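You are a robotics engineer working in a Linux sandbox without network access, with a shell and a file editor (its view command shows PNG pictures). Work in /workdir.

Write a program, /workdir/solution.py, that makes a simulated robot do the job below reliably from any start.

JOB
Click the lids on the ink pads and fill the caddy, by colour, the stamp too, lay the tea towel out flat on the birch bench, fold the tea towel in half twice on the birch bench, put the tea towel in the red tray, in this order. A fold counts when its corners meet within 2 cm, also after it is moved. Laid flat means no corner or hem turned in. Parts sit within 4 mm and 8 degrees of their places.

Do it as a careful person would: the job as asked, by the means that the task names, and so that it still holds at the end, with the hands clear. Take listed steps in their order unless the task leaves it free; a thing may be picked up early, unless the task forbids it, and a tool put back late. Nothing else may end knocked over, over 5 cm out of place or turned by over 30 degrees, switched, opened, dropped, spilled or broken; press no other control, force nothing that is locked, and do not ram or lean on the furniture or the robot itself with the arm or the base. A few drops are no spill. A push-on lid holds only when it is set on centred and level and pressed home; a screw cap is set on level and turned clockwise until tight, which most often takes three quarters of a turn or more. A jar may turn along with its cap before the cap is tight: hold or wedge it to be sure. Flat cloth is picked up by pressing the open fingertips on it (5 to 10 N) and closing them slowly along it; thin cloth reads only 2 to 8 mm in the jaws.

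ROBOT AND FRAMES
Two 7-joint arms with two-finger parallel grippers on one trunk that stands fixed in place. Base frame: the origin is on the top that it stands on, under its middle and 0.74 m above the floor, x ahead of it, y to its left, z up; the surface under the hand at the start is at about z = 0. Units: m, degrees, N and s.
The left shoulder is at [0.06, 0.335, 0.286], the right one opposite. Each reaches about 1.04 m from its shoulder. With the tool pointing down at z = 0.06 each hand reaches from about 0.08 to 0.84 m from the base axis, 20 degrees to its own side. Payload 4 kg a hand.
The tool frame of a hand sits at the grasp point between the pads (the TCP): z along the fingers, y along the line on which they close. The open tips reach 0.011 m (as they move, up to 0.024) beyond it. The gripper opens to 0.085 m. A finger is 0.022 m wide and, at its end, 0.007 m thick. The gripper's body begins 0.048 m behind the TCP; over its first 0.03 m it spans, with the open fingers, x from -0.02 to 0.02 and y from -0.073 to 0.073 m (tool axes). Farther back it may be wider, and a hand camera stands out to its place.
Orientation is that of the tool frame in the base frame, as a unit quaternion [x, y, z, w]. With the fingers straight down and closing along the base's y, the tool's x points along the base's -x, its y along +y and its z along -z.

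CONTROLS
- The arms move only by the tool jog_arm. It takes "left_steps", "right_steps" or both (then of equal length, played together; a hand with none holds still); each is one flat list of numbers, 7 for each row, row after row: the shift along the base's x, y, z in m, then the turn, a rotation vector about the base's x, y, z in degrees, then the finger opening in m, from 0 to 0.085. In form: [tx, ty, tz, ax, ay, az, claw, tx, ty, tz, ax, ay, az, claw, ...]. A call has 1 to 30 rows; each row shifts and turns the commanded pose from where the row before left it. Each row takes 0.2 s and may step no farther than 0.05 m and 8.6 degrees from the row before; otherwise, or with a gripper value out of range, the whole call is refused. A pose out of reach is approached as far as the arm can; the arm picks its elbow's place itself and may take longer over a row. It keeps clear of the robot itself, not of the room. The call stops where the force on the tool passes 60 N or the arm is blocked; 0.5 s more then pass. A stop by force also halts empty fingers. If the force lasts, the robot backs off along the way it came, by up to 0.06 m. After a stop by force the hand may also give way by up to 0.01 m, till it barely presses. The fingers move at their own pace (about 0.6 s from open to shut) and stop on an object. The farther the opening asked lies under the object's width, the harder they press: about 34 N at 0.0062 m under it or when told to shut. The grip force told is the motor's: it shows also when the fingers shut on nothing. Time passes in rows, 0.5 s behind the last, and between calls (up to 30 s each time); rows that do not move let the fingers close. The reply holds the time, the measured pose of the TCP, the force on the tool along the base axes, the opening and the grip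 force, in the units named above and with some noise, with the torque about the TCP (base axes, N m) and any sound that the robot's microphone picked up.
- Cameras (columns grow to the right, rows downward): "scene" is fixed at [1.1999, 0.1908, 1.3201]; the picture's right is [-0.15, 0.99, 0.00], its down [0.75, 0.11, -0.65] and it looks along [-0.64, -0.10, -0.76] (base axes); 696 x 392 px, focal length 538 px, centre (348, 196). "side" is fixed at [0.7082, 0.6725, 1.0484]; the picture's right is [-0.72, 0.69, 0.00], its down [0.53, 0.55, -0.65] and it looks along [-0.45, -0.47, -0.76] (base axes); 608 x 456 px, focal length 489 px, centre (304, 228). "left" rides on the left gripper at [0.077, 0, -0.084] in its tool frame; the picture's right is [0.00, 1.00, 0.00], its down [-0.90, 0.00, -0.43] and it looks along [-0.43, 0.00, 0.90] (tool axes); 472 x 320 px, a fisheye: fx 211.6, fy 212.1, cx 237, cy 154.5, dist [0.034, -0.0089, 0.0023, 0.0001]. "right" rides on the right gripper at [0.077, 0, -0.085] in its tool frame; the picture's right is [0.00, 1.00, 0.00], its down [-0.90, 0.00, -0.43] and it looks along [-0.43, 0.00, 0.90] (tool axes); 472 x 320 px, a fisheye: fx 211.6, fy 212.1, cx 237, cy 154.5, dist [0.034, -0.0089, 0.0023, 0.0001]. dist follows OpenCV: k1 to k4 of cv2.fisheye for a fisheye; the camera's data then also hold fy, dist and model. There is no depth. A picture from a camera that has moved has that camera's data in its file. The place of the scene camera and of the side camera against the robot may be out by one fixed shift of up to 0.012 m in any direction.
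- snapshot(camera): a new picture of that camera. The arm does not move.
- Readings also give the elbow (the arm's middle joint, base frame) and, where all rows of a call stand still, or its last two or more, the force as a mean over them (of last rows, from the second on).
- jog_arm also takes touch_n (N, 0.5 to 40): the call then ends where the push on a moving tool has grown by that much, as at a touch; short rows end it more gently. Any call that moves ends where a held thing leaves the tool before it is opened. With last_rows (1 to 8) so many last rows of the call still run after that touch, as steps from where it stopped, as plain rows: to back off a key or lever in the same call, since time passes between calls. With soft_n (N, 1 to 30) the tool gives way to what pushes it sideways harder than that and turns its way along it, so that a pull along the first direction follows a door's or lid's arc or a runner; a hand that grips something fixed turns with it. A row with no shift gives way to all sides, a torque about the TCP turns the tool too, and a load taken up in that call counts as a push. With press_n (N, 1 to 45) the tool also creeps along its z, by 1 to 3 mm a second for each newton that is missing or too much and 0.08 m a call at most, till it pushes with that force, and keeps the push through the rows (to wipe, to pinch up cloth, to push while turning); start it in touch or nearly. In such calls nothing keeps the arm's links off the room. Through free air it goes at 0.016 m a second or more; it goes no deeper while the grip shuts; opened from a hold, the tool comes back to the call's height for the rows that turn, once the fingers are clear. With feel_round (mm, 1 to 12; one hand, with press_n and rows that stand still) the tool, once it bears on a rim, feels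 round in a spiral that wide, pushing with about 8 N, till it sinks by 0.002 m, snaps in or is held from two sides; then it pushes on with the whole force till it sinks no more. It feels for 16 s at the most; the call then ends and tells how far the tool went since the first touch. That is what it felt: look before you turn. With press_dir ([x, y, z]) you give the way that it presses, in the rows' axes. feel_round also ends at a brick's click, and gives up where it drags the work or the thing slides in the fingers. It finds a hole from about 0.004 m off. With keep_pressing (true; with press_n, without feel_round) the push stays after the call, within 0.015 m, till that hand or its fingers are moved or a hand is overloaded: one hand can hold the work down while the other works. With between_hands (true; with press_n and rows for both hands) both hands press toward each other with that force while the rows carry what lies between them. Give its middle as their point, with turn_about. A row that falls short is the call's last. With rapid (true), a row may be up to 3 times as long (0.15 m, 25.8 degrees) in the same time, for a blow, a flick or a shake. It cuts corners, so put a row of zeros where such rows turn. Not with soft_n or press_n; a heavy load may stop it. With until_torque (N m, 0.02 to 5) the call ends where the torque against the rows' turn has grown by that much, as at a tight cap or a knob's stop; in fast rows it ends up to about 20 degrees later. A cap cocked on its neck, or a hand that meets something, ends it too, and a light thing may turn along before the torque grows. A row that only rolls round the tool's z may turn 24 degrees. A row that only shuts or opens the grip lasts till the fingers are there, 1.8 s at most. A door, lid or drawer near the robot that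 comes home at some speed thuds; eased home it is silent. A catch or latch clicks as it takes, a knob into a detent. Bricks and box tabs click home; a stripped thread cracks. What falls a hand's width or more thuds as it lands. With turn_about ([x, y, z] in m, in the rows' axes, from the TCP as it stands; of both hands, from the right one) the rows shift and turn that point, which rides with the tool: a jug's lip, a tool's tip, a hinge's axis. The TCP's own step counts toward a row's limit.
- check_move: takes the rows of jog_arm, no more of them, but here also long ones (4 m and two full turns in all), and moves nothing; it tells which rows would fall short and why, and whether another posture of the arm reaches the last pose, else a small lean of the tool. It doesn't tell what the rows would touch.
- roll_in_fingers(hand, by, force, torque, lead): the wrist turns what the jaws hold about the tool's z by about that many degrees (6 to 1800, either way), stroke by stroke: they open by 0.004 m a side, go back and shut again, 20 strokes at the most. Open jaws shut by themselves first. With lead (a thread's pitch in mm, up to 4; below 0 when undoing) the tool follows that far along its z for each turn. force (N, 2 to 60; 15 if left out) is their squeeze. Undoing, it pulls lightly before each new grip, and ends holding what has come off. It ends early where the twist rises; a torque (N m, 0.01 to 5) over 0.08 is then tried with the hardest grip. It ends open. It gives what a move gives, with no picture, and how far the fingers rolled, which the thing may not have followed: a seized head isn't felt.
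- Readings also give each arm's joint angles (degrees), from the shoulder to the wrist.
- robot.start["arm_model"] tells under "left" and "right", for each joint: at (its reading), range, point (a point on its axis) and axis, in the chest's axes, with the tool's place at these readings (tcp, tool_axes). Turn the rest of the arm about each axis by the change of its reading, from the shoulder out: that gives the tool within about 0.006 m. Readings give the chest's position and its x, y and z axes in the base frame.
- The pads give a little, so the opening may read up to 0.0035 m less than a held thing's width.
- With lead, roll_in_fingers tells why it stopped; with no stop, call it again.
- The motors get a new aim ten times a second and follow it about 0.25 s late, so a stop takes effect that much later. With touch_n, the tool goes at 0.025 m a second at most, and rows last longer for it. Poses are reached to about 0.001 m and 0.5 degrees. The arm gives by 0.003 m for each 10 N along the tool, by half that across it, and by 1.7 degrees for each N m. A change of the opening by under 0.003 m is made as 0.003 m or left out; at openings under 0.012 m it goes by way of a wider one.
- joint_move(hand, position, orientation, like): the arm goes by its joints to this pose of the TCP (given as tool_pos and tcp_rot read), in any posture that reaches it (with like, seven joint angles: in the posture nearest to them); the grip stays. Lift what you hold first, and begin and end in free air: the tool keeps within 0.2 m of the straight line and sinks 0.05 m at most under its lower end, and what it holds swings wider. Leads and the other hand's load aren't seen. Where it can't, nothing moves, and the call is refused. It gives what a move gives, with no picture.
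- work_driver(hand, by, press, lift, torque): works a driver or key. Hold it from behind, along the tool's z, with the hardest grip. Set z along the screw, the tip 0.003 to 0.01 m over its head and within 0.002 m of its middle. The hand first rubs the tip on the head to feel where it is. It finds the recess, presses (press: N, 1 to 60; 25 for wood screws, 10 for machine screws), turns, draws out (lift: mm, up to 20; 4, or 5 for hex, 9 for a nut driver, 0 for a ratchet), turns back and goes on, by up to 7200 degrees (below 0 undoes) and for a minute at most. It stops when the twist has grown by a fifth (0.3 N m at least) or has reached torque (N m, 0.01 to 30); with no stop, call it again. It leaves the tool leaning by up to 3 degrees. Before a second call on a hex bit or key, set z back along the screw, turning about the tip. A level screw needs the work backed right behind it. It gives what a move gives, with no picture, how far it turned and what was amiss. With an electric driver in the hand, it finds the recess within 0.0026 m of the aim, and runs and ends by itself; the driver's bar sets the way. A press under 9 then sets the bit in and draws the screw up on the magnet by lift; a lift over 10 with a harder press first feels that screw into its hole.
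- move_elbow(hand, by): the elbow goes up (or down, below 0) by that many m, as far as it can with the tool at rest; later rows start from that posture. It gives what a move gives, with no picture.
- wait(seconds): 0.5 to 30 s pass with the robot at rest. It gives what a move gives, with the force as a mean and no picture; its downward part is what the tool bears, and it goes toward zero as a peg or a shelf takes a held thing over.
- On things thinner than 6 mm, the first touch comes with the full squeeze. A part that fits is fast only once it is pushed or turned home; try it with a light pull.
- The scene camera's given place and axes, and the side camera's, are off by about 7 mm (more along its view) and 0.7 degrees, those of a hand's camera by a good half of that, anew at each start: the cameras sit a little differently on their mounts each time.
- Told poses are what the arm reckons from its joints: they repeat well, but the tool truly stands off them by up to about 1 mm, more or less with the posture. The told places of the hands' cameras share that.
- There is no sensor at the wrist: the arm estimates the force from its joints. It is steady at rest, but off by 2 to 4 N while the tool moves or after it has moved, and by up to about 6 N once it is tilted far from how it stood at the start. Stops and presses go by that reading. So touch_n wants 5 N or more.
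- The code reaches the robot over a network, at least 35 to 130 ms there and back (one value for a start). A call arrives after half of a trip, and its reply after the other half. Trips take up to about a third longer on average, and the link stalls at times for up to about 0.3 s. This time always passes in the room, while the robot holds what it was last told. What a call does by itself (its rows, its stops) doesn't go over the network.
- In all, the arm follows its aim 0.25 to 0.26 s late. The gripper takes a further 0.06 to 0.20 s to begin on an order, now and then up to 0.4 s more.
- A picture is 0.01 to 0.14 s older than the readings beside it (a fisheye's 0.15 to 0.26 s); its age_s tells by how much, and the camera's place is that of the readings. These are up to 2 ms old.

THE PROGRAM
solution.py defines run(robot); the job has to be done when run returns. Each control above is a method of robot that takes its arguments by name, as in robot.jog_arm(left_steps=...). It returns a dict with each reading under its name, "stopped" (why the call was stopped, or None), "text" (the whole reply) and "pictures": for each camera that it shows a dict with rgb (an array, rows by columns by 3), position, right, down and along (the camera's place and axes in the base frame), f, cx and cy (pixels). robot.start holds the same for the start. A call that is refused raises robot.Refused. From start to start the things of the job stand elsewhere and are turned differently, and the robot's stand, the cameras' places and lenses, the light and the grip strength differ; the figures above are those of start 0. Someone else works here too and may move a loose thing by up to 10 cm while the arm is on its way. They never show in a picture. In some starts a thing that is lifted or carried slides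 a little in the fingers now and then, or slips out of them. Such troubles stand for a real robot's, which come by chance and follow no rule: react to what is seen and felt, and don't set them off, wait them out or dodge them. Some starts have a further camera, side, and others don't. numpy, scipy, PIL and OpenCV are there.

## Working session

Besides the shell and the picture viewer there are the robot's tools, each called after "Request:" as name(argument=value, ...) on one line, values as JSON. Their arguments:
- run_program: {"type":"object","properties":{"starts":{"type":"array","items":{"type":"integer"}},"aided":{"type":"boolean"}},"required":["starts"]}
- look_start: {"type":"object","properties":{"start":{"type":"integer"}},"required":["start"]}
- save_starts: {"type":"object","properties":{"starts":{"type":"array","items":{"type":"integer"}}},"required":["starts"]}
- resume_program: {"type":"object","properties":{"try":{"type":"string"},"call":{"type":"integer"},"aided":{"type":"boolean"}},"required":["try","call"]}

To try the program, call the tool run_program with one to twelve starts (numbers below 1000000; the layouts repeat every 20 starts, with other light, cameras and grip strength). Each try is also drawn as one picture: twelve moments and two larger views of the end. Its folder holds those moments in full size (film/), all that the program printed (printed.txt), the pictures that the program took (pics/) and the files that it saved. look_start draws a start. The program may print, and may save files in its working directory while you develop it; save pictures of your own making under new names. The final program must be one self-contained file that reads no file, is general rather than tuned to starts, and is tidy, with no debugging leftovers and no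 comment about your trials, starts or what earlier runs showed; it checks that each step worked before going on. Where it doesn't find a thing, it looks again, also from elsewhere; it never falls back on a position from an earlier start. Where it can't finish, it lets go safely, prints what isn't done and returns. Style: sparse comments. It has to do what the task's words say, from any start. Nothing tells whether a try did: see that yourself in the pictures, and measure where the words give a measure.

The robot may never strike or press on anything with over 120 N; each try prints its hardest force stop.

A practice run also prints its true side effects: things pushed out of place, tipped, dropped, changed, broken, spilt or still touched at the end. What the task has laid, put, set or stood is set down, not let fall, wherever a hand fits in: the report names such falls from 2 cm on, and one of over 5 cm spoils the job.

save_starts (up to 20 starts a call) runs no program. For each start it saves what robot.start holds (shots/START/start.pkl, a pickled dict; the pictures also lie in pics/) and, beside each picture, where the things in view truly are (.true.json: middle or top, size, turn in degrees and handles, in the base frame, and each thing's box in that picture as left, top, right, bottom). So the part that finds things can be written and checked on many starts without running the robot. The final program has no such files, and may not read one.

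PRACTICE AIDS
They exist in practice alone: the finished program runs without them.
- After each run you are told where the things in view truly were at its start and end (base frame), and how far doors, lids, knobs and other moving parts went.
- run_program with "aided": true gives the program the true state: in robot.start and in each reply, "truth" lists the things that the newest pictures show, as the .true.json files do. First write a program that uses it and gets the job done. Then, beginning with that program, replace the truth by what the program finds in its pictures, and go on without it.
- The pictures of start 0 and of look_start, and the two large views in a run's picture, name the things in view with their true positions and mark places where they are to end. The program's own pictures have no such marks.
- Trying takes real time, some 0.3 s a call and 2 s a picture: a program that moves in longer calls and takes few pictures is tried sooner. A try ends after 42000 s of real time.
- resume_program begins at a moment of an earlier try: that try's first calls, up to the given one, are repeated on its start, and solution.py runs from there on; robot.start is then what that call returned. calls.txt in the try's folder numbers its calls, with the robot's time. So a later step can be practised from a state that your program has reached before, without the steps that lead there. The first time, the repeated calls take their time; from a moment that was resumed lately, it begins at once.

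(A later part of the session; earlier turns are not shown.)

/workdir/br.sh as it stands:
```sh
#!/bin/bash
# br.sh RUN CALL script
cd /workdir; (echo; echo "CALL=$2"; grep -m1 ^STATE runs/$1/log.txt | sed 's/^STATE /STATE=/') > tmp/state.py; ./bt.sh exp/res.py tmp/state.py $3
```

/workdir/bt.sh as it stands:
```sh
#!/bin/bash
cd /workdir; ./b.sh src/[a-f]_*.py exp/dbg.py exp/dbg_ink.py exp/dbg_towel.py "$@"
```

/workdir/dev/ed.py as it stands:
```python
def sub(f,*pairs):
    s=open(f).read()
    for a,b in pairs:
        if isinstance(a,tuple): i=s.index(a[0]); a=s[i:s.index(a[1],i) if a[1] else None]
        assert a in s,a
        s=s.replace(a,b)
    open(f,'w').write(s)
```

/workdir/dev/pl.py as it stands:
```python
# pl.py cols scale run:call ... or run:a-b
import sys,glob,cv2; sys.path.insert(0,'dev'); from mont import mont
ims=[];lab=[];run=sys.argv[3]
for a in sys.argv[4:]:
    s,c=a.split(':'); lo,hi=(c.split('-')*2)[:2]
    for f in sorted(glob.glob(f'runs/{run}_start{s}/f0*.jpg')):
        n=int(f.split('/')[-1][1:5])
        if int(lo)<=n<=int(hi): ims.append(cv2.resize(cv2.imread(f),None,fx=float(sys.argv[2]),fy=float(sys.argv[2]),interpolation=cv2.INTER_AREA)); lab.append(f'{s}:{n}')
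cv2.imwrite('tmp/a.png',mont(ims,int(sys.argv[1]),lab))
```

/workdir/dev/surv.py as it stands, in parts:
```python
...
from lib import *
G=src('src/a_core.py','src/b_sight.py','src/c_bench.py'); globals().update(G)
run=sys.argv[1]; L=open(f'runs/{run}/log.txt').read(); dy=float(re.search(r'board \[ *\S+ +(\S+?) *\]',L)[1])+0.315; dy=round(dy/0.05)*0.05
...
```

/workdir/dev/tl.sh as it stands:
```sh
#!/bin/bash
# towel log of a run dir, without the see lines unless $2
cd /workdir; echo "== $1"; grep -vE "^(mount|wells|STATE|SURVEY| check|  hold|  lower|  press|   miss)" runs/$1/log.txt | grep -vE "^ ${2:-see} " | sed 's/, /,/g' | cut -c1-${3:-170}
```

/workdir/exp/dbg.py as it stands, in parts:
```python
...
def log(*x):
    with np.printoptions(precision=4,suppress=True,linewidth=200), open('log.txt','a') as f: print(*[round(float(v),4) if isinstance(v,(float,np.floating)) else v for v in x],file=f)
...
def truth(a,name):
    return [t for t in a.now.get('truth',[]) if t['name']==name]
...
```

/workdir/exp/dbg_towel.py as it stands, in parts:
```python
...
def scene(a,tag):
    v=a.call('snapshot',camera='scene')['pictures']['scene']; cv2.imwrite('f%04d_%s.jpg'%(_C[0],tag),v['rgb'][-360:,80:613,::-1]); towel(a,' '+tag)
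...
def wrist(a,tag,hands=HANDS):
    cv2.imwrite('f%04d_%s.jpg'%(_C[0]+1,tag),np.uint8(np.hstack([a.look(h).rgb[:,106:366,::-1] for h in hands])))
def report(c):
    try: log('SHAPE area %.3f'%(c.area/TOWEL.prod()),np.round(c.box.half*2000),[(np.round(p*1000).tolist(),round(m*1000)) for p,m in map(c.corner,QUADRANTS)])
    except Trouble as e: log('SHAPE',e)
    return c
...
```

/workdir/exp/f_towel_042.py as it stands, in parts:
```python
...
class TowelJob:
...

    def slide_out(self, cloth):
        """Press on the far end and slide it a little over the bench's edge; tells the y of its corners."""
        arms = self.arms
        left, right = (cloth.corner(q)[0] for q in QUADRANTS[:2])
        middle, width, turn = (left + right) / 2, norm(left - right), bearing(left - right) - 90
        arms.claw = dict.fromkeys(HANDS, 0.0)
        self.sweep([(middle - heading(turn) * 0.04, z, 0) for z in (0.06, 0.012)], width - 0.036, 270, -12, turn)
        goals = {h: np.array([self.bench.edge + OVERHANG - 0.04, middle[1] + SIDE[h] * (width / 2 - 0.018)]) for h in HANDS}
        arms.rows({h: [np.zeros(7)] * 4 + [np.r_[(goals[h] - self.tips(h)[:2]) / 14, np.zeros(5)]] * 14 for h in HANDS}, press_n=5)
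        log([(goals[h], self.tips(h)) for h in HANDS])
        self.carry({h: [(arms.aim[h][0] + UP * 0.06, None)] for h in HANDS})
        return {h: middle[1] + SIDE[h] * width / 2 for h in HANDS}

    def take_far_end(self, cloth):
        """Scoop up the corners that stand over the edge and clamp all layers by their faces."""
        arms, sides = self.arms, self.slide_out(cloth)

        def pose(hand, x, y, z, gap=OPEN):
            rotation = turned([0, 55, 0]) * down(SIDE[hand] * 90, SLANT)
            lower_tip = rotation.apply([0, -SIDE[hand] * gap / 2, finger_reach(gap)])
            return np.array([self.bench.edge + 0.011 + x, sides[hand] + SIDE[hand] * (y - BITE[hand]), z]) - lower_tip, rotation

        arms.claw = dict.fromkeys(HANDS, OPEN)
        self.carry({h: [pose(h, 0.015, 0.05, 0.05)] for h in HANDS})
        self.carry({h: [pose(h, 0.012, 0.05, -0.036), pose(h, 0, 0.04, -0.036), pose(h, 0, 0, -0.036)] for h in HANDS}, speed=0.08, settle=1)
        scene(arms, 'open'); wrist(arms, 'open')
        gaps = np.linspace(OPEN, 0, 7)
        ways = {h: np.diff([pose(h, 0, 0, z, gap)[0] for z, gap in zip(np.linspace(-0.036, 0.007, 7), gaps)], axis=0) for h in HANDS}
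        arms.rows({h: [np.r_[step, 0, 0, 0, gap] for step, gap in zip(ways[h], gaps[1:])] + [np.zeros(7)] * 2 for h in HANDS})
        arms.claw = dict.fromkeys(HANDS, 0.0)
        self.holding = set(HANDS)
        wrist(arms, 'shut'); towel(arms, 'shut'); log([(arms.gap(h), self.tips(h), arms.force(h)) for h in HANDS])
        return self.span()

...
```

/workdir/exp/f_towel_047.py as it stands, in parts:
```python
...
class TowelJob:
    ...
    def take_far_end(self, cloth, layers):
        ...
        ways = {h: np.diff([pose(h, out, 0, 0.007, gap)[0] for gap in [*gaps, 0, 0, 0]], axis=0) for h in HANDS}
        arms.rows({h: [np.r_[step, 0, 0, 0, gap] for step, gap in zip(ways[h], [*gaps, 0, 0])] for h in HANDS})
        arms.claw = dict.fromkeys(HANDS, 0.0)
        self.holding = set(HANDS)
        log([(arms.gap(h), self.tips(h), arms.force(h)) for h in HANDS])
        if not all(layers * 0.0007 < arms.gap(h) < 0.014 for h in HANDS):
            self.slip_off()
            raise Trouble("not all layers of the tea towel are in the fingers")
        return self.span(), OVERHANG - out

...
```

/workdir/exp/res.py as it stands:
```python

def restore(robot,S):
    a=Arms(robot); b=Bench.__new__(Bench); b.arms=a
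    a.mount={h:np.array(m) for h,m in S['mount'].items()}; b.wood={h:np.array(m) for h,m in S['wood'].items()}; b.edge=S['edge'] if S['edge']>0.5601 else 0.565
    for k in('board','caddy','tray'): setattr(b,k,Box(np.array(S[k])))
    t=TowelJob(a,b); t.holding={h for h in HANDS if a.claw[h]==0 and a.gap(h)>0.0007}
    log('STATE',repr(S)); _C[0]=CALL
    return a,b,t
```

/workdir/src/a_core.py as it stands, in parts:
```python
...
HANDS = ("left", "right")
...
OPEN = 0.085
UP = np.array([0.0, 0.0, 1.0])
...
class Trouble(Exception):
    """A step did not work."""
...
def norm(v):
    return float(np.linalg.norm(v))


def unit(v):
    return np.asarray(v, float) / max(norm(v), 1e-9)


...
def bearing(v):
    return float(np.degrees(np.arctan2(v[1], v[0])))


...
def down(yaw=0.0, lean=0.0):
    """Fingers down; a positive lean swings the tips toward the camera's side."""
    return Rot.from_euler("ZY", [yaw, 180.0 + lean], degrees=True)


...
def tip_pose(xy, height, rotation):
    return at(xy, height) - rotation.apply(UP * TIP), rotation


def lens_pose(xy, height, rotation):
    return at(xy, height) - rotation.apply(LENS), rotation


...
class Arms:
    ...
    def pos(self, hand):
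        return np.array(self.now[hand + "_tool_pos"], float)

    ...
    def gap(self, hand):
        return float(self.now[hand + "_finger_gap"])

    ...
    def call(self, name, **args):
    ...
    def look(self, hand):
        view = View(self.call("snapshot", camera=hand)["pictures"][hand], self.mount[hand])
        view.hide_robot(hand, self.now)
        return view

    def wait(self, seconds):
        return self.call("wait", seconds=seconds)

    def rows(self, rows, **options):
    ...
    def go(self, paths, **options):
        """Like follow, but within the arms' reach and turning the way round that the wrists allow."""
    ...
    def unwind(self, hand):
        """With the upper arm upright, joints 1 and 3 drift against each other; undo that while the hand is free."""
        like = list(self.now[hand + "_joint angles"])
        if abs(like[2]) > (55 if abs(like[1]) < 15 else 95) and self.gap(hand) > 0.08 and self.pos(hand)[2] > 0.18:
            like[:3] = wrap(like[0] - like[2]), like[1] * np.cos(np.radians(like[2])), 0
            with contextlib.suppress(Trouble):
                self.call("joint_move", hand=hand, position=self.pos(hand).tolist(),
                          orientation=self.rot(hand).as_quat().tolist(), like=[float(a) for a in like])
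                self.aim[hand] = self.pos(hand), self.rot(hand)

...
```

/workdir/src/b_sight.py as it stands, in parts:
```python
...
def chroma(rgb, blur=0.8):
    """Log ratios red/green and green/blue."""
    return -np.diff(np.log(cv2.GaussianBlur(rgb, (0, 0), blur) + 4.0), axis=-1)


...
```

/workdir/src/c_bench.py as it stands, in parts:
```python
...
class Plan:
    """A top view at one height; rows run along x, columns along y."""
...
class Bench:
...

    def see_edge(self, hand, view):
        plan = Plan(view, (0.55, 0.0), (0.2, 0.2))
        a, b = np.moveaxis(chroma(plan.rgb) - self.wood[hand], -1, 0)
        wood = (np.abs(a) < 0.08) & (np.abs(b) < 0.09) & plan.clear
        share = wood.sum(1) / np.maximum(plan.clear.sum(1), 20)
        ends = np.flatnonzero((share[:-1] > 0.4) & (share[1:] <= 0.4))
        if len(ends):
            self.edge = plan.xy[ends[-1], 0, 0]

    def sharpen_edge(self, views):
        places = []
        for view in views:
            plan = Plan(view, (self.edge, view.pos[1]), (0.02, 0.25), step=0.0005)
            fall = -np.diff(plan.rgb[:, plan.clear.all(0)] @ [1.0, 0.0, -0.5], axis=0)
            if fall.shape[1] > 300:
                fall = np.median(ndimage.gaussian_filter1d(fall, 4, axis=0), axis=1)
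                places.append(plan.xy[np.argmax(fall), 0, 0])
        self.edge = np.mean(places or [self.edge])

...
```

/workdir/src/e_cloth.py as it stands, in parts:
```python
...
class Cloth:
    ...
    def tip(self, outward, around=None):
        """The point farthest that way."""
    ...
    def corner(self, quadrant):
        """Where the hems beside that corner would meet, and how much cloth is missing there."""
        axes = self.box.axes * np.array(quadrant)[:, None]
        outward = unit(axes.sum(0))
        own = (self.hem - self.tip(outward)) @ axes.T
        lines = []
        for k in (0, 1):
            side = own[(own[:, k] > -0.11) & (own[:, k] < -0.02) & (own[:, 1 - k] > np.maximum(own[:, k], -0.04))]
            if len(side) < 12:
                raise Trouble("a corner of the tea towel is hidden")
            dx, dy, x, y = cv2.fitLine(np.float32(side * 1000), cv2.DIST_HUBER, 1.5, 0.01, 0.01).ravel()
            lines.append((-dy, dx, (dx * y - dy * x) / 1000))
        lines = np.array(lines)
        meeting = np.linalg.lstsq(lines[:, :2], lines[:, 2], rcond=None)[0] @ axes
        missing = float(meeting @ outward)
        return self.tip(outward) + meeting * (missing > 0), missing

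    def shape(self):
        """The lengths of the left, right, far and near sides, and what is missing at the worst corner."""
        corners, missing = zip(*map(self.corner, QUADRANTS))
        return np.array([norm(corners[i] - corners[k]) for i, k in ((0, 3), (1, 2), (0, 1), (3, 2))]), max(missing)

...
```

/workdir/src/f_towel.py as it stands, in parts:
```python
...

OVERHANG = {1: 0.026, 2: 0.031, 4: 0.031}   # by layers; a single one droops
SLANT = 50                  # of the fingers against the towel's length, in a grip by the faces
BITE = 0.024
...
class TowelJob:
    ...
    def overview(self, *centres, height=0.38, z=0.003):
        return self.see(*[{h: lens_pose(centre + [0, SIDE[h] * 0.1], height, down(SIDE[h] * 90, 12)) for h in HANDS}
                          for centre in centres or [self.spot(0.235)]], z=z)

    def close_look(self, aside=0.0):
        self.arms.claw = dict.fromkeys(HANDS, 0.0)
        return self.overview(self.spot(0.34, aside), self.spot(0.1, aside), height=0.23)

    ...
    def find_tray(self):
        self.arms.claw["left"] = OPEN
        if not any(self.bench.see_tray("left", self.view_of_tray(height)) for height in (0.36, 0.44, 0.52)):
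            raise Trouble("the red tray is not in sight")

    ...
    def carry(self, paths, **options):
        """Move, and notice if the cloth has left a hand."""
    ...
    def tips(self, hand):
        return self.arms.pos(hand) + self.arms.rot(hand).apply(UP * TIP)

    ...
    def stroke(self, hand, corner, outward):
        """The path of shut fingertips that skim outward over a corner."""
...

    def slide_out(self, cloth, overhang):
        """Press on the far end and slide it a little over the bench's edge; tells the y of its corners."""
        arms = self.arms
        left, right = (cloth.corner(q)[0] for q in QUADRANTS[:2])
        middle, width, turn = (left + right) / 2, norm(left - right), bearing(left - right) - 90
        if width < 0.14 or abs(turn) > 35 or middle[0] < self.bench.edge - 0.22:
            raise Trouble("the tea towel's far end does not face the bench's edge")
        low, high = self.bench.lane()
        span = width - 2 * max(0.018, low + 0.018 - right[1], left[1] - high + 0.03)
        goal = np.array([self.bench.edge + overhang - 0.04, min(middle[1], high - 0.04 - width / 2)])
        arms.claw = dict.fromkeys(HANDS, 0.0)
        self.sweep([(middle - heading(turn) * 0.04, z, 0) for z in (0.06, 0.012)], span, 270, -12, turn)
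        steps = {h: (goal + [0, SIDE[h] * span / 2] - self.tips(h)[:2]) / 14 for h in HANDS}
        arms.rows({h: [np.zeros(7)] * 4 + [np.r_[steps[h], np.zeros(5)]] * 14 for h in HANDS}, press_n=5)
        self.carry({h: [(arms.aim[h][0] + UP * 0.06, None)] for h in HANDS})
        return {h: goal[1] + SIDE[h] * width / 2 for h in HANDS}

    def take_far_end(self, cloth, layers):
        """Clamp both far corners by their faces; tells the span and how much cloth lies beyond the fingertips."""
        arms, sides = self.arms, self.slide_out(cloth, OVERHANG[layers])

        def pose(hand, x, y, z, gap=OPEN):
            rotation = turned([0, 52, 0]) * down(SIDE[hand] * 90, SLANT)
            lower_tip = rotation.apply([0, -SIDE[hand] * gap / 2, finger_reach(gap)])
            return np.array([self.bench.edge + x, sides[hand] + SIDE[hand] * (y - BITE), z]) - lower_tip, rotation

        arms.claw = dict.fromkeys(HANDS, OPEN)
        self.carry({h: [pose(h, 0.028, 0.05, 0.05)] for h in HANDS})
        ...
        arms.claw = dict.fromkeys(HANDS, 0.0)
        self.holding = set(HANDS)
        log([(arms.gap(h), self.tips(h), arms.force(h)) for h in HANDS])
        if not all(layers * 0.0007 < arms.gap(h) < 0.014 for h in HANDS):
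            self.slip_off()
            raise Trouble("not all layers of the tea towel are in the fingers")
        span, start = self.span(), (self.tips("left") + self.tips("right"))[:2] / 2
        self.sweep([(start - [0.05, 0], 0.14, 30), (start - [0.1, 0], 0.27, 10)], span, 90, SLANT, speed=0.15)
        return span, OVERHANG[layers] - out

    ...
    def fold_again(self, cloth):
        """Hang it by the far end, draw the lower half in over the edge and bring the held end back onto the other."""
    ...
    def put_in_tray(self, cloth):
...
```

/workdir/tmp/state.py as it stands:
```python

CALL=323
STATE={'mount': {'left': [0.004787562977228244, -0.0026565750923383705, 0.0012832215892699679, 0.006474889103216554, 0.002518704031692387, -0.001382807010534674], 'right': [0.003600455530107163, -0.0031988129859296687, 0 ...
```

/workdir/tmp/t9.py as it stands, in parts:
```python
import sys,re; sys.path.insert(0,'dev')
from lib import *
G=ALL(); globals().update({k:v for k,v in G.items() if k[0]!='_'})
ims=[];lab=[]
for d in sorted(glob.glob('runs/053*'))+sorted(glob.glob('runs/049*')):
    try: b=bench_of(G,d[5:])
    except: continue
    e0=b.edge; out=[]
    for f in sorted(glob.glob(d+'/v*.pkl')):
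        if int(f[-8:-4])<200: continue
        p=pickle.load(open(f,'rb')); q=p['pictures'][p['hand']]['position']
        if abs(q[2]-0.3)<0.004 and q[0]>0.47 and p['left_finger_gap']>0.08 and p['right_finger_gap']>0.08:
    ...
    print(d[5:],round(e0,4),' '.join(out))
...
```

View /workdir/tmp/a.png

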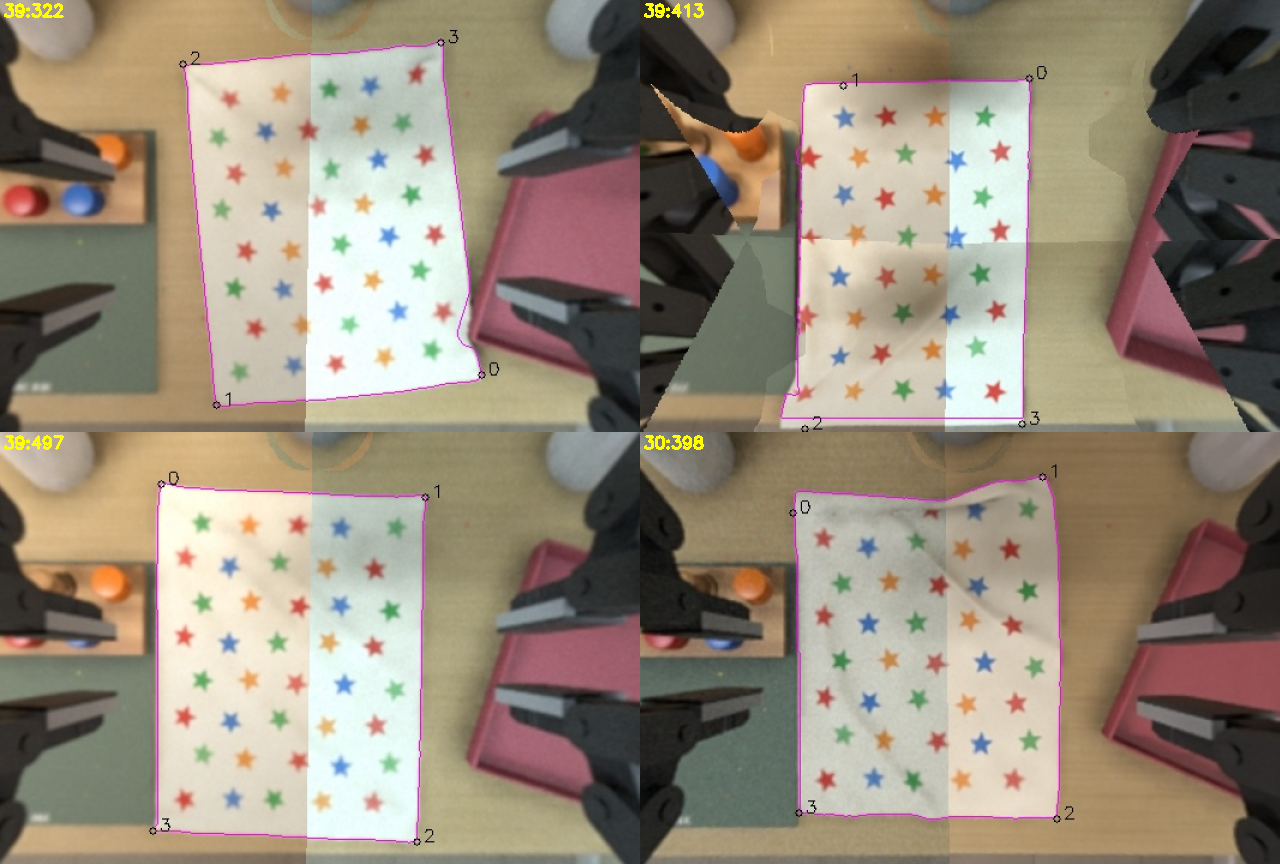

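```bash
cd /workdir && grep -c STATIONS src/d_ink.py && grep -c yellow src/b_sight.py; grep -h "^PRINT" runs/*/log.txt | sed -E 's/(red|green|blue|orange|plain) //' | sort | uniq -c | sort -rn | head -30 | cut -c1-170; grep -H "left the tool" runs/04[5-9]*/log.txt runs/05*/log.txt | grep -v "row 1 " | cut -c1-220; grep -l INKDONE runs/*/log.txt | wc -l
```

```text
3
2
     45 PRINT Trying again: a hand did not get to its place.
     15 PRINT Trying again: the tea towel's lowest tip does not show.
     13 PRINT Starting on the tea towel again: the tea towel's next corner does not show.
     13 PRINT Not done: the tea towel is not folded in the tray (debug time limit).
     11 PRINT Starting on the tea towel again: the tea towel does not lie flat.
     10 PRINT Trying again: the tea towel is not in sight.
      8 PRINT The caddy is filled and the tea towel lies folded in the tray.
      7 PRINT Starting on the tea towel again: the tea towel is not in sight.
      6 PRINT Starting on the tea towel again: two opposite corners of the tea towel were not found.
      4 PRINT Starting on the tea towel again: the tea towel is not in the fingers.
      4 PRINT Starting on the tea towel again: a corner of the tea towel is hidden.
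      3 PRINT Trying again: the well is not where it was.
      3 PRINT Trying again: the tea towel is not in the fingers.
      3 PRINT Trying again: the capped slid in the fingers.
      3 PRINT Starting on the tea towel again: the corners of the tea towel do not meet.
      2 PRINT Trying again: the stamp is not where it was.
      2 PRINT Trying again: the capped did not go into its well.
      2 PRINT Starting on the tea towel again: the layers of the tea towel have shifted.
      2 PRINT Starting on the tea towel again: debug time limit.
      1 PRINT Trying again: the stamp slid in the fingers.
      1 PRINT Trying again: the stamp is not in the fingers.
      1 PRINT Trying again: the lid slipped out of the fingers.
      1 PRINT Trying again: the lid is not in the fingers.
      1 PRINT Trying again: the fingers did not get round the lid.
      1 PRINT Starting on the tea towel again: the hands do not hold a short hem.
      1 PRINT Starting on the tea towel again: not flat.
      1 PRINT Starting on the tea towel again: a hand did not get to its place.
      1 PRINT Not done: the tea towel is not folded in the tray (the tea towel would not stay folded).
      1 PRINT Not done: the caddy is not filled and the tea towel is not spread, folded or in the tray (wells still empty: orange).
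runs/047_start10/log.txt:   !! 387 616.3 jog_arm ['stopped in row 3 (right hand): the held thing left the tool; the commanded pose is now the measured one']
runs/049_start22/log.txt:   !! 109 212.3 jog_arm ['heard: thud', 'stopped in row 7 (right hand): the held thing left the tool; the commanded pose is now the measured one']
runs/049_start32/log.txt:   !! 419 786.2 jog_arm ['stopped in row 2 (right hand): the held thing left the tool; the commanded pose is now the measured one']
runs/049_start32/log.txt:   !! 437 825.5 jog_arm ['stopped in row 6 (right hand): the held thing left the tool; the commanded pose is now the measured one']
runs/049_start35/log.txt:   !! 381 738.2 jog_arm ['stopped in row 6 (right hand): the held thing left the tool; the commanded pose is now the measured one']
runs/049_start35/log.txt:   !! 402 791.1 jog_arm ['stopped in row 28 (left hand): the held thing left the tool; the commanded pose is now the measured one']
runs/053_start27/log.txt:   !! 450 908.4 jog_arm ['stopped in row 8 (right hand): the held thing left the tool; the commanded pose is now the measured one']
runs/053_start36/log.txt:   !! 703 1364.5 jog_arm ['stopped in row 6 (right hand): the held thing left the tool; the commanded pose is now the measured one']
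23
```

```bash
cd /workdir && python3 - <<'E'
import sys; sys.path.insert(0,'dev')
from ed import sub
sub('src/a_core.py',('''        if abs(like[2]) > (55 if abs(like[1]) < 15 else 95) and self.gap(hand) > 0.08 and self.pos(hand)[2] > 0.18:''',
'''        free = self.gap(hand) < self.claw[hand] * 1.05 + 0.0006 and self.pos(hand)[2] > 0.18
        if free and abs(like[2]) > (55 if abs(like[1]) < 15 else 95):'''))
sub('src/c_bench.py',('''    def see_edge(self, hand, view):
        plan = Plan(view, (0.55, 0.0), (0.2, 0.2))
        a, b = np.moveaxis(chroma(plan.rgb) - self.wood[hand], -1, 0)
        wood = (np.abs(a) < 0.08) & (np.abs(b) < 0.09) & plan.clear
        share = wood.sum(1) / np.maximum(plan.clear.sum(1), 20)
''','''    def wood_in(self, hand, plan):
        return np.all(np.abs(chroma(plan.rgb) - self.wood[hand]) < [0.08, 0.09], axis=-1) & plan.clear

    def see_edge(self, hand, view):
        plan = Plan(view, (0.55, 0.0), (0.2, 0.2))
        share = self.wood_in(hand, plan).sum(1) / np.maximum(plan.clear.sum(1), 20)
'''),
('''            fall = -np.diff(plan.rgb[:, plan.clear.all(0)] @ [1.0, 0.0, -0.5], axis=0)
            if fall.shape[1] > 300:''','''            bare = plan.clear.all(0) & (self.wood_in(view.hand, plan)[:20].mean(0) > 0.3)
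            fall = -np.diff(plan.rgb[:, bare] @ [1.0, 0.0, -0.5], axis=0)
            if bare.sum() > 100:'''))
sub('src/e_cloth.py',('''        own = (self.hem - self.tip(outward)) @ axes.T
        lines = []
        for k in (0, 1):
            side = own[(own[:, k] > -0.11) & (own[:, k] < -0.02) & (own[:, 1 - k] > np.maximum(own[:, k], -0.04))]
            if len(side) < 12:
                raise Trouble("a corner of the tea towel is hidden")
''','''        lines = []
        for k in (0, 1):
            for points in (self.hem, self.line)[:2 - k]:
                own = (points - self.tip(outward)) @ axes.T
                side = own[(own[:, k] > -0.11) & (own[:, k] < -0.02) & (own[:, 1 - k] > np.maximum(own[:, k], -0.04))]
                if len(side) > 18:
                    break
            else:
                raise Trouble("a corner of the tea towel is hidden")
'''))
sub('src/f_towel.py',('OVERHANG = {1: 0.026, 2: 0.031, 4: 0.031}   # by layers; a single one droops\n','OVERHANG = 0.027            # with more, the lowest layer droops\n'),
('def slide_out(self, cloth, overhang):','def slide_out(self, cloth):'),('self.bench.edge + overhang','self.bench.edge + OVERHANG'),
('self.slide_out(cloth, OVERHANG[layers])','self.slide_out(cloth)'),('OVERHANG[layers] - out','OVERHANG - out'))
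E
python3 tmp/t9.py 2>&1 | head -10
cat > exp/r_g1.py <<'E'

def tw(a,tag):
    a.call('snapshot',camera='scene'); t=truth(a,'tea towel')
    if t:
        P=np.array(t[0]['own_corners'])*1000; log(tag,_C[0],' '.join('(%d,%d,z%d)'%(*(p[:2]-P[:,:2].mean(0)).round(),p[2]) for p in P),'max %d'%np.linalg.norm(P[:,None]-P,axis=-1).max(),P[:,:2].mean(0).round())
        return P/1000
def gf(a,tag): log('  grip',tag,[(a.gap(h),a.now[h+'_grasp_force']) for h in HANDS])
def run(robot):
    a,b,t=restore(robot,STATE); b.edge=0.5633
    try:
        tf=t.take_far_end
        def take(c,n):
            r=tf(c,n); gf(a,'lifted'); a.wait(1); gf(a,'waited')
            for g in (0.0001,0,0.001,0):
                a.rows({h:[np.r_[np.zeros(6),g]]*2 for h in HANDS}); gf(a,g)
            wrist(a,'held'); tw(a,'held')
            return r
        t.take_far_end=take
        c=t.close_look(-0.025)
        t.check_fold=lambda c,s:report(c)
        c=t.fold_again(c); P=tw(a,'F2')
        corner,out=c.corner([1,1])[0],unit([1,1]@c.box.axes)
        a.claw['left']=0.0
        path=[(p+UP*0.005,r) for p,r in t.stroke('left',corner,out)]
        t.carry({'left':path[:1]}); t.carry({'left':path[1:]},speed=0.07); a.wait(1); tw(a,'stroked')
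        c=report(t.overview(c.box.centre,height=0.26,z=0.006))
        t.find_tray()
        t.put_in_tray(c)
    except Trouble as e: log('TROUBLE',e); scene(a,'trouble')
    tray=b.tray; a.claw['left']=OPEN
    for yaw,lean,h,off in ((0,20,0.3,0.05),(90,20,0.3,0.03),(0,20,0.22,0.09)):
        a.go({'left':[lens_pose(tray.centre+tray.axes[0]*off,h,down(bearing(tray.axes[0])+yaw,lean))]},settle=1); a.look('left')
    P=tw(a,'tray'); m=P[:,:2].mean(0)-unit(tray.axes.sum(0))*0.012
    a.claw['left']=0.0; r=down(bearing(tray.axes[0])+45)
    t.carry({'left':[tip_pose(m,0.08,r)]}); t.carry({'left':[tip_pose(m,0.014,r)]},speed=0.06)
    a.rows({'left':[np.zeros(7)]*10},press_n=10); tw(a,'pressing'); log(t.tips('left'))
    t.carry({'left':[tip_pose(m,0.12,r)]}); a.wait(2); tw(a,'pressed'); a.wait(10); tw(a,'later')
E
./br.sh 053_start20 347 exp/r_g1.py
```

```text
053_start20 0.57 232l 563.5 233r 563.0
053_start24 0.562 226l 564.0 227r 563.5 473l 564.0 474r 561.5 605l 563.5 606r 563.0
053_start25 0.566 
053_start27 0.566 221l 562.5 222r 563.0 421l 562.0 422r 563.0 457l 562.0 458r 563.0
053_start30 0.56 235l 562.5 236r 563.5 402l 563.0 403r 563.5
053_start31 0.554 240l 562.0 241r 564.0
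053_start33 0.572 233l 560.0 234r 563.5
053_start36 0.558 276l 564.0 277r 561.5 440l 564.0 441r 561.5 564l 564.0 565r 561.5
053_start38 0.564 260l 563.0 261r 564.5
053_start39 0.564 229l 563.0 230r 563.0 326l 563.0 327r 563.5 417l 563.0 418r 562.5 501l 562.5 502r 562.5
```

Request:
resume_program(try="053_start20", call=347, aided=true)

```text
start 20: the program ran to its end; ended at 794 s after 92 calls; force stops 0; side effects: none; picture: runs/054_start20/film.png
truly, at the start (base frame, m): round ink pad middle [0.352, -0.387, 0.02], turned 90.0 degrees; round ink pad middle [0.413, -0.222, 0.02], turned -4.0 degrees; round ink pad middle [0.511, -0.285, 0.02], turned -10.0 degrees; round ink pad middle [0.349, -0.221, 0.02], turned -154.0 degrees; star stamp middle [0.41, -0.331, 0.031], turned 76.0 degrees; ink pad lid middle [0.472, -0.229, 0.014], turned 96.0 degrees; ink pad lid middle [0.418, -0.428, 0.014], turned -73.0 degrees; ink pad lid middle [0.352, -0.315, 0.014], turned -90.0 degrees; ink pad lid middle [0.523, -0.5, 0.008], turned -140.0 degrees; tea towel middle [0.275, 0.039, 0.023], its own corners [[0.381, 0.094, 0.001], [0.293, 0.033, 0.001], [0.182, 0.112, 0.001], [0.245, 0.072, 0.019]], 17% lying open; birch bench top [0.165, 0.03, 0.0], turned 90.0 degrees; towel tray top [0.301, 0.362, 0.004], turned 81.0 degrees; ink board middle [0.36, -0.315, 0.003], turned 90.0 degrees; ink caddy middle [0.258, -0.315, 0.013], turned 90.0 degrees; red tray middle [0.301, 0.362, 0.018], turned 81.0 degrees
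truly, at the end (base frame, m): round ink pad middle [0.285, -0.349, 0.026], turned 100.0 degrees; round ink pad middle [0.286, -0.283, 0.026], turned 25.0 degrees; round ink pad middle [0.231, -0.381, 0.026], turned 60.0 degrees; round ink pad middle [0.231, -0.249, 0.026], turned -165.0 degrees; star stamp middle [0.231, -0.315, 0.037], turned 76.0 degrees; ink pad lid middle [0.285, -0.349, 0.04], turned 106.0 degrees; ink pad lid middle [0.286, -0.283, 0.04], turned 11.0 degrees; ink pad lid middle [0.231, -0.381, 0.04], turned -30.0 degrees; ink pad lid middle [0.231, -0.249, 0.04], turned -148.0 degrees; tea towel middle [0.282, 0.328, 0.014], its own corners [[0.396, 0.275, 0.005], [0.393, 0.267, 0.011], [0.395, 0.445, 0.009], [0.394, 0.445, 0.024]], 34% lying open; birch bench top [0.165, 0.03, 0.0], turned 90.0 degrees; towel tray top [0.301, 0.362, 0.004], turned 81.0 degrees; red tray middle [0.301, 0.362, 0.018], turned 81.0 degrees; ink board middle [0.36, -0.315, 0.003], turned 90.0 degrees; ink caddy middle [0.258, -0.315, 0.013], turned 90.0 degrees; yellow t-shirt middle [0.209, -0.57, 0.032], its own corners (two of the hem, then the upper outer ends) [[0.205, -0.491, 0.001], [0.213, -0.563, 0.001], [0.111, -0.619, 0.001], [0.286, -0.515, 0.001]], the middle of its top edge [0.187, -0.654, 0.005], 20% lying open
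```

```bash
cd /workdir && dev/tl.sh 054_start20 xx 200; python3 dev/pl.py 3 1 054 20:347-430
```

```text
== 054_start20
 see c 353 t 616.3 [[101,52,5],[103,51,1],[541,44,3],[536,49,16]] 0.53 0.016
 elbow 355 r 0.02 [ 0.3  -0.15  0.58] [ 0.31 -0.17  0.59] 1.1
[(0.0024,array([0.5745,0.0252,0.0078]),array([-1.1, 0.7, 1.3])),(0.0024,array([ 0.5755,-0.0865, 0.0107]),array([-1.1,-3.8, 3.7]))]
  grip lifted [(0.0024,40.0),(0.0024,39.9)]
  grip waited [(0.0024,39.7),(0.0024,39.3)]
  grip 0.0001 [(0.0024,39.7),(0.0024,40.1)]
  grip 0 [(0.0024,40.1),(0.0024,40.0)]
  grip 0.001 [(0.0024,39.8),(0.0024,39.2)]
  grip 0 [(0.0024,39.3),(0.0024,40.1)]
held 371 (-125,2,z6) (-124,1,z1) (125,-8,z277) (124,4,z278) max 371 [352.  48.]
 see c 375 t 660.3 [[448,87,1],[452,77,3],[280,69,141],[281,81,143]] 0.3 0.144
  LOWER [0.4512 0.0891] [ 0.4655 -0.0744] 0.1641 0.007
 see c 379 t 670.9 [[465,87,1],[469,79,3],[280,69,142],[280,81,144]] 0.3 0.145
  LOWER [0.4687 0.0861] [ 0.4803 -0.0732] 0.1597 0.0055
 see c 385 t 680.8 [[465,88,1],[469,81,2],[464,83,12],[465,86,21]] 0.26 0.024
SHAPE area 0.256 [225. 173.] [([468.0,87.0],4),([484.0,-72.0],-2),([264.0,-95.0],2),([247.0,77.0],3)]
F2 386 (-1,4,z1) (3,-4,z2) (-2,-2,z12) (-1,2,z21) max 20 [466.  84.]
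stroked 390 (-9,-9,z1) (-5,-16,z2) (6,9,z4) (8,17,z15) max 37 [478.  99.]
 see c 393 t 691.7 [[469,90,1],[473,83,2],[484,108,4],[486,116,15]] 0.29 0.022
SHAPE area 0.283 [240. 188.] [([489.0,116.0],2),([512.0,-57.0],5),([279.0,-86.0],2),([266.0,80.0],-1)]
[(0.0041,array([0.5744,0.0929,0.0085]),array([-3.2, 0.4, 1.4])),(0.0032,array([ 0.5753,-0.0338, 0.0089]),array([-1. ,-3.1, 1. ]))]
  grip lifted [(0.0032,4.2),(0.0027,10.9)]
  grip waited [(0.0032,4.9),(0.0027,10.9)]
  grip 0.0001 [(0.0032,5.0),(0.0027,10.3)]
  grip 0 [(0.0032,4.2),(0.0027,11.0)]
  grip 0.001 [(0.0032,4.2),(0.0027,10.5)]
  grip 0 [(0.0032,3.8),(0.0027,10.4)]
held 413 (43,-8,z1) (46,-16,z3) (-45,8,z275) (-45,16,z282) max 295 [522. 100.]
tray c 417 t 752.5 [[396,275,6],[392,267,11],[381,427,70],[385,429,80]] 0.32 0.08
TRAY (array([252.7766,197.5752]),np.float64(0.16312353033640142),np.float64(8.515621864685352e-06))
TROUBLE the tea towel does not lie folded in the tray
 trouble c 422 t 760.4 [[396,275,6],[392,267,11],[395,445,9],[393,445,24]] 0.34 0.045
 elbow 424 l 0.12 [0.29 0.56 0.56] [0.25 0.42 0.65] 2.2
   !! 424 766.5 move_elbow ['left hand out of reach,approached as far as the arm can: row 1']
tray 430 (2,-83,z6) (-2,-91,z11) (1,87,z9) (-1,87,z24) max 178 [394. 358.]
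pressing 434 (2,-83,z5) (-2,-91,z11) (0,87,z9) (0,87,z24) max 178 [394. 358.]
[0.3846 0.3511 0.0071]
pressed 437 (2,-83,z5) (-2,-91,z11) (0,87,z9) (0,87,z24) max 178 [394. 358.]
later 439 (2,-83,z5) (-2,-91,z11) (0,87,z9) (0,87,z24) max 178 [394. 358.]
```

View /workdir/tmp/a.png

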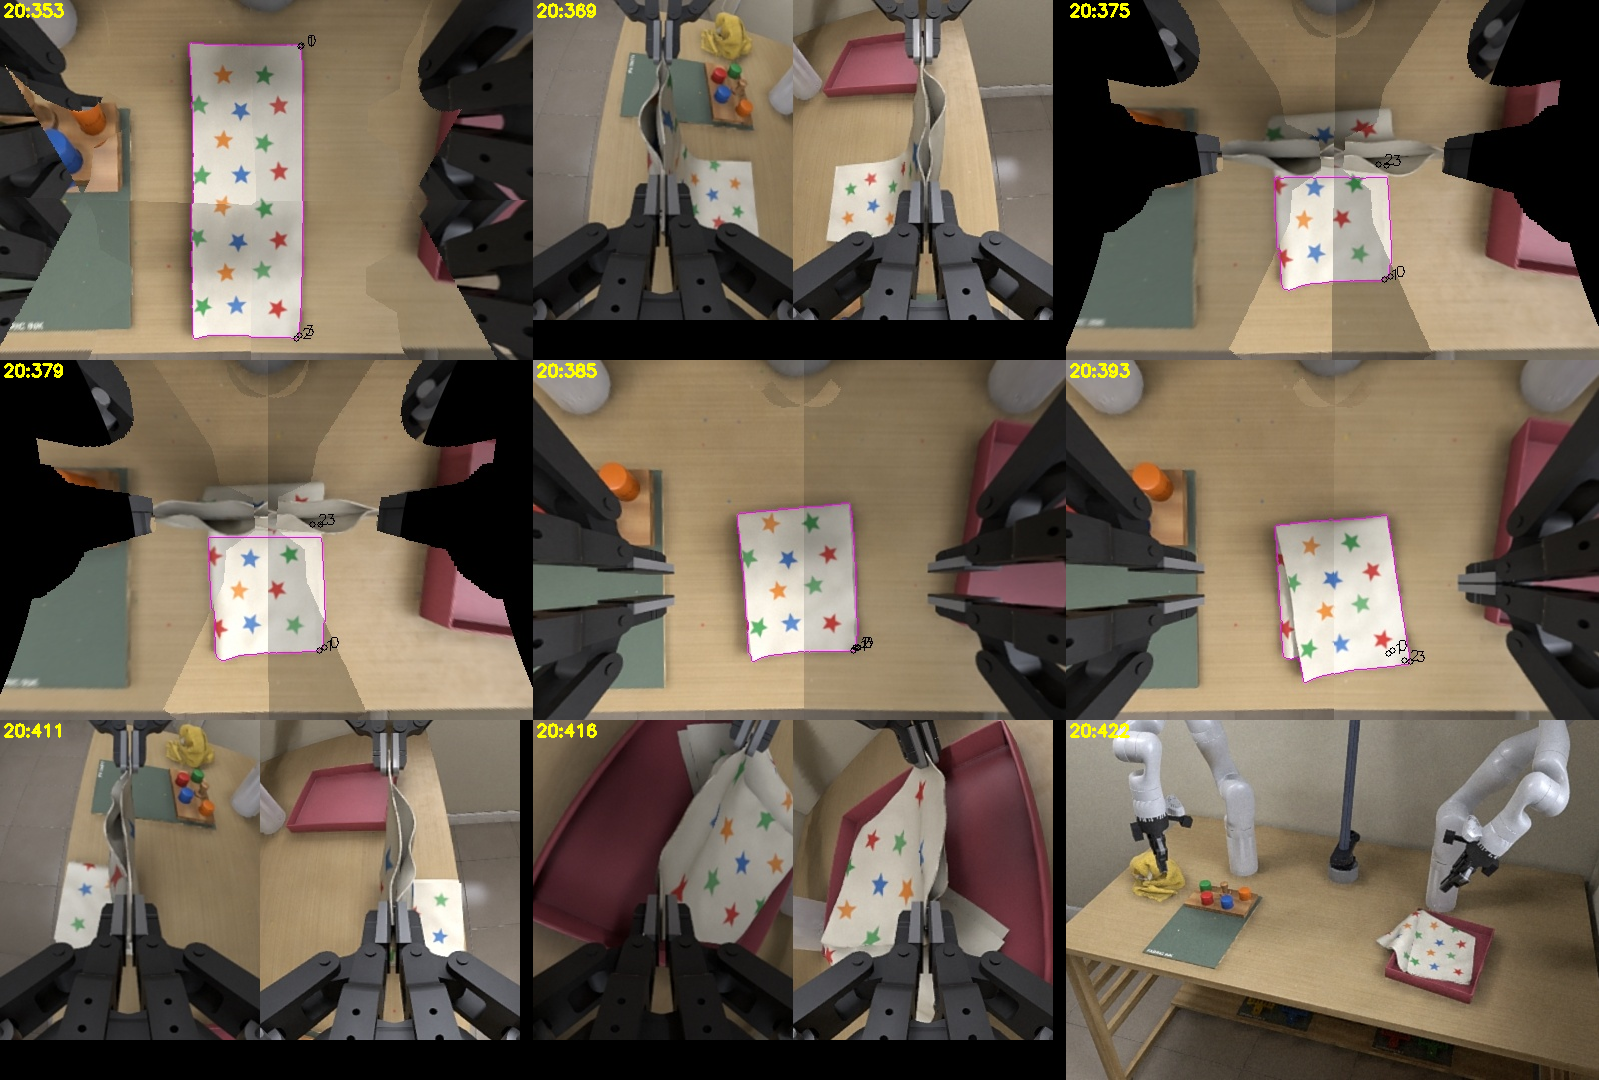

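```bash
cd /workdir && cat > exp/r_g1.py <<'E'

def tw(a,tag):
    a.call('snapshot',camera='scene'); t=truth(a,'tea towel')
    if t:
        P=np.array(t[0]['own_corners'])*1000; log(tag,_C[0],' '.join('(%d,%d,z%d)'%(*(p[:2]-P[:,:2].mean(0)).round(),p[2]) for p in P),'max %d'%np.linalg.norm(P[:,None]-P,axis=-1).max(),P[:,:2].mean(0).round())
        return P/1000
def gf(a,tag): log('  grip',tag,[(a.gap(h),a.now[h+'_grasp_force']) for h in HANDS])
def pat(t,m,yaw,F,n):
    a=t.arms; a.claw['left']=0.0; r=down(yaw)
    t.carry({'left':[tip_pose(m,0.08,r)]}); t.carry({'left':[tip_pose(m,0.012,r)]},speed=0.06)
    a.rows({'left':[np.zeros(7)]*n},press_n=F); tw(a,'pressing'); log(t.tips('left'))
    t.carry({'left':[tip_pose(m,0.08,r)]}); a.wait(1); tw(a,'pressed')
def run(robot):
    a,b,t=restore(robot,STATE); b.edge=0.5633
    try:
        tf=t.take_far_end
        def take(c,n):
            r=tf(c,n); gf(a,'lifted'); return r
        t.take_far_end=take
        c=t.close_look(-0.025)
        t.check_fold=lambda c,s:report(c)
        tw(a,'F1'); corner,out=c.corner([1,1])[0],unit([1,1]@c.box.axes)
        pat(t,corner-out*0.012,135,10,8)
        pat(t,corner-out*0.025,135,30,15); a.wait(5); tw(a,'later')
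        c=t.close_look(-0.025)
        c=t.fold_again(c); P=tw(a,'F2')
        t.find_tray()
        t.put_in_tray(c)
    except Trouble as e: log('TROUBLE',e); scene(a,'trouble')
    tray=b.tray; a.claw['left']=OPEN
    for yaw,lean,h,off in ((0,20,0.3,0.05),(45,20,0.3,0.05),(0,20,0.22,0.09)):
        a.go({'left':[lens_pose(tray.centre+tray.axes[0]*off,h,down(bearing(tray.axes[0])+yaw,lean))]},settle=1); cv2.imwrite('f%04d_w.jpg'%(_C[0]+1),a.look('left').rgb[...,::-1])
    P=tw(a,'tray'); pat(t,P[:,:2].mean(0)-unit(tray.axes.sum(0))*0.012,bearing(tray.axes[0])+45,10,10); a.wait(5); tw(a,'later')
E
./br.sh 053_start20 347 exp/r_g1.py
```

```text
(no output)
```

Request:
resume_program(try="053_start20", call=347, aided=true)

```text
start 20: the program ran to its end; ended at 772 s after 87 calls; force stops 0; side effects: none; picture: runs/055_start20/film.png
truly, at the start (base frame, m): round ink pad middle [0.352, -0.387, 0.02], turned 90.0 degrees; round ink pad middle [0.413, -0.222, 0.02], turned -4.0 degrees; round ink pad middle [0.511, -0.285, 0.02], turned -10.0 degrees; round ink pad middle [0.349, -0.221, 0.02], turned -154.0 degrees; star stamp middle [0.41, -0.331, 0.031], turned 76.0 degrees; ink pad lid middle [0.472, -0.229, 0.014], turned 96.0 degrees; ink pad lid middle [0.418, -0.428, 0.014], turned -73.0 degrees; ink pad lid middle [0.352, -0.315, 0.014], turned -90.0 degrees; ink pad lid middle [0.523, -0.5, 0.008], turned -140.0 degrees; tea towel middle [0.275, 0.039, 0.023], its own corners [[0.381, 0.094, 0.001], [0.293, 0.033, 0.001], [0.182, 0.112, 0.001], [0.245, 0.072, 0.019]], 17% lying open; birch bench top [0.165, 0.03, 0.0], turned 90.0 degrees; towel tray top [0.301, 0.362, 0.004], turned 81.0 degrees; ink board middle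 [0.36, -0.315, 0.003], turned 90.0 degrees; ink caddy middle [0.258, -0.315, 0.013], turned 90.0 degrees; red tray middle [0.301, 0.362, 0.018], turned 81.0 degrees
truly, at the end (base frame, m): round ink pad middle [0.285, -0.349, 0.026], turned 100.0 degrees; round ink pad middle [0.286, -0.283, 0.026], turned 25.0 degrees; round ink pad middle [0.231, -0.381, 0.026], turned 60.0 degrees; round ink pad middle [0.231, -0.249, 0.026], turned -165.0 degrees; star stamp middle [0.231, -0.315, 0.037], turned 76.0 degrees; ink pad lid middle [0.285, -0.349, 0.04], turned 106.0 degrees; ink pad lid middle [0.286, -0.283, 0.04], turned 11.0 degrees; ink pad lid middle [0.231, -0.381, 0.04], turned -30.0 degrees; ink pad lid middle [0.231, -0.249, 0.04], turned -148.0 degrees; tea towel middle [0.304, 0.364, 0.007], its own corners [[0.42, 0.43, 0.005], [0.423, 0.428, 0.006], [0.42, 0.419, 0.01], [0.411, 0.422, 0.025]], 26% lying open; birch bench top [0.165, 0.03, 0.0], turned 90.0 degrees; towel tray top [0.301, 0.362, 0.004], turned 81.0 degrees; red tray middle [0.301, 0.362, 0.018], turned 81.0 degrees; ink board middle [0.36, -0.315, 0.003], turned 90.0 degrees; ink caddy middle [0.258, -0.315, 0.013], turned 90.0 degrees; yellow t-shirt middle [0.209, -0.57, 0.032], its own corners (two of the hem, then the upper outer ends) [[0.205, -0.491, 0.001], [0.213, -0.563, 0.001], [0.111, -0.619, 0.001], [0.286, -0.515, 0.001]], the middle of its top edge [0.187, -0.654, 0.005], 20% lying open
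[ WARN:0@406.567] global loadsave.cpp:1063 imwrite_ Unsupported depth image for selected encoder is fallbacked to CV_8U.
```

```bash
cd /workdir && dev/tl.sh 055_start20 xx 200; python3 dev/pl.py 3 1 055 20:375-450
```

```text
== 055_start20
 see c 353 t 616.3 [[101,52,5],[103,51,1],[541,44,3],[536,49,16]] 0.53 0.016
F1 354 (-219,3,z5) (-217,2,z1) (221,-5,z3) (216,0,z16) max 440 [320.  49.]
pressing 358 (-220,3,z5) (-218,2,z1) (220,-5,z0) (218,1,z1) max 440 [322.  49.]
[0.5325 0.0389 0.0028]
pressed 361 (-219,3,z5) (-217,2,z1) (221,-5,z3) (216,0,z15) max 440 [320.  49.]
pressing 365 (-219,4,z5) (-218,3,z1) (221,-7,z1) (217,-1,z8) max 440 [323.  49.]
[0.5262 0.0285 0.0029]
pressed 368 (-218,4,z5) (-218,3,z1) (220,-6,z3) (216,-2,z15) max 439 [322.  49.]
later 370 (-218,4,z5) (-218,3,z1) (220,-6,z3) (216,-2,z15) max 439 [322.  49.]
 see c 376 t 645.2 [[104,53,5],[105,52,1],[543,43,3],[538,47,15]] 0.52 0.016
 elbow 378 r 0.02 [ 0.3  -0.16  0.58] [ 0.31 -0.17  0.59] 1.1
[(0.0041,array([0.5748,0.0234,0.0075]),array([-2.2, 1.3,-0.2])),(0.0024,array([ 0.5751,-0.089 , 0.007 ]),array([-0.6,-3.8,-2. ]))]
  grip lifted [(0.0024,39.8),(0.0024,39.7)]
 see c 390 t 689.1 [[445,86,1],[447,82,3],[280,65,143],[280,75,144]] 0.28 0.144
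  LOWER [0.4462 0.0875] [ 0.4526 -0.0757] 0.1633 0.0045
 see c 396 t 699.0 [[445,86,1],[447,82,2],[447,74,10],[443,78,21]] 0.26 0.027
SHAPE area 0.258 [219. 173.] [([447.0,85.0],4),([446.0,-81.0],1),([230.0,-83.0],2),([230.0,88.0],2)]
F2 397 (0,6,z1) (2,2,z2) (2,-6,z10) (-2,-2,z21) max 21 [446.  80.]
[(0.0041,array([0.5754,0.0607,0.0116]),array([-3.6, 0.3, 4.6])),(0.0041,array([ 0.5756,-0.0573, 0.0102]),array([-2.6,-3.7, 3.2]))]
  grip lifted [(0.0041,39.0),(0.0041,40.1)]
tray c 413 t 739.9 [[385,426,73],[388,421,74],[389,415,72],[387,420,75]] 0.23 0.075
TRAY (array([219.8635,172.1701]),np.float64(0.12280547946455869),np.float64(0.02436716387411049))
 elbow 419 l 0.114 [0.29 0.55 0.56] [0.25 0.43 0.65] 2.2
   !! 419 753.2 move_elbow ['left hand out of reach,approached as far as the arm can: row 1']
tray 425 (2,6,z5) (4,3,z6) (2,-6,z11) (-7,-3,z26) max 24 [418. 425.]
pressing 429 (1,4,z5) (4,2,z5) (1,-6,z6) (-5,0,z7) max 11 [419. 426.]
[0.4083 0.4179 0.0088]
pressed 432 (2,5,z5) (4,3,z6) (2,-6,z10) (-8,-3,z25) max 23 [418. 425.]
later 434 (2,5,z5) (4,3,z6) (2,-6,z10) (-8,-3,z25) max 23 [418. 425.]
```

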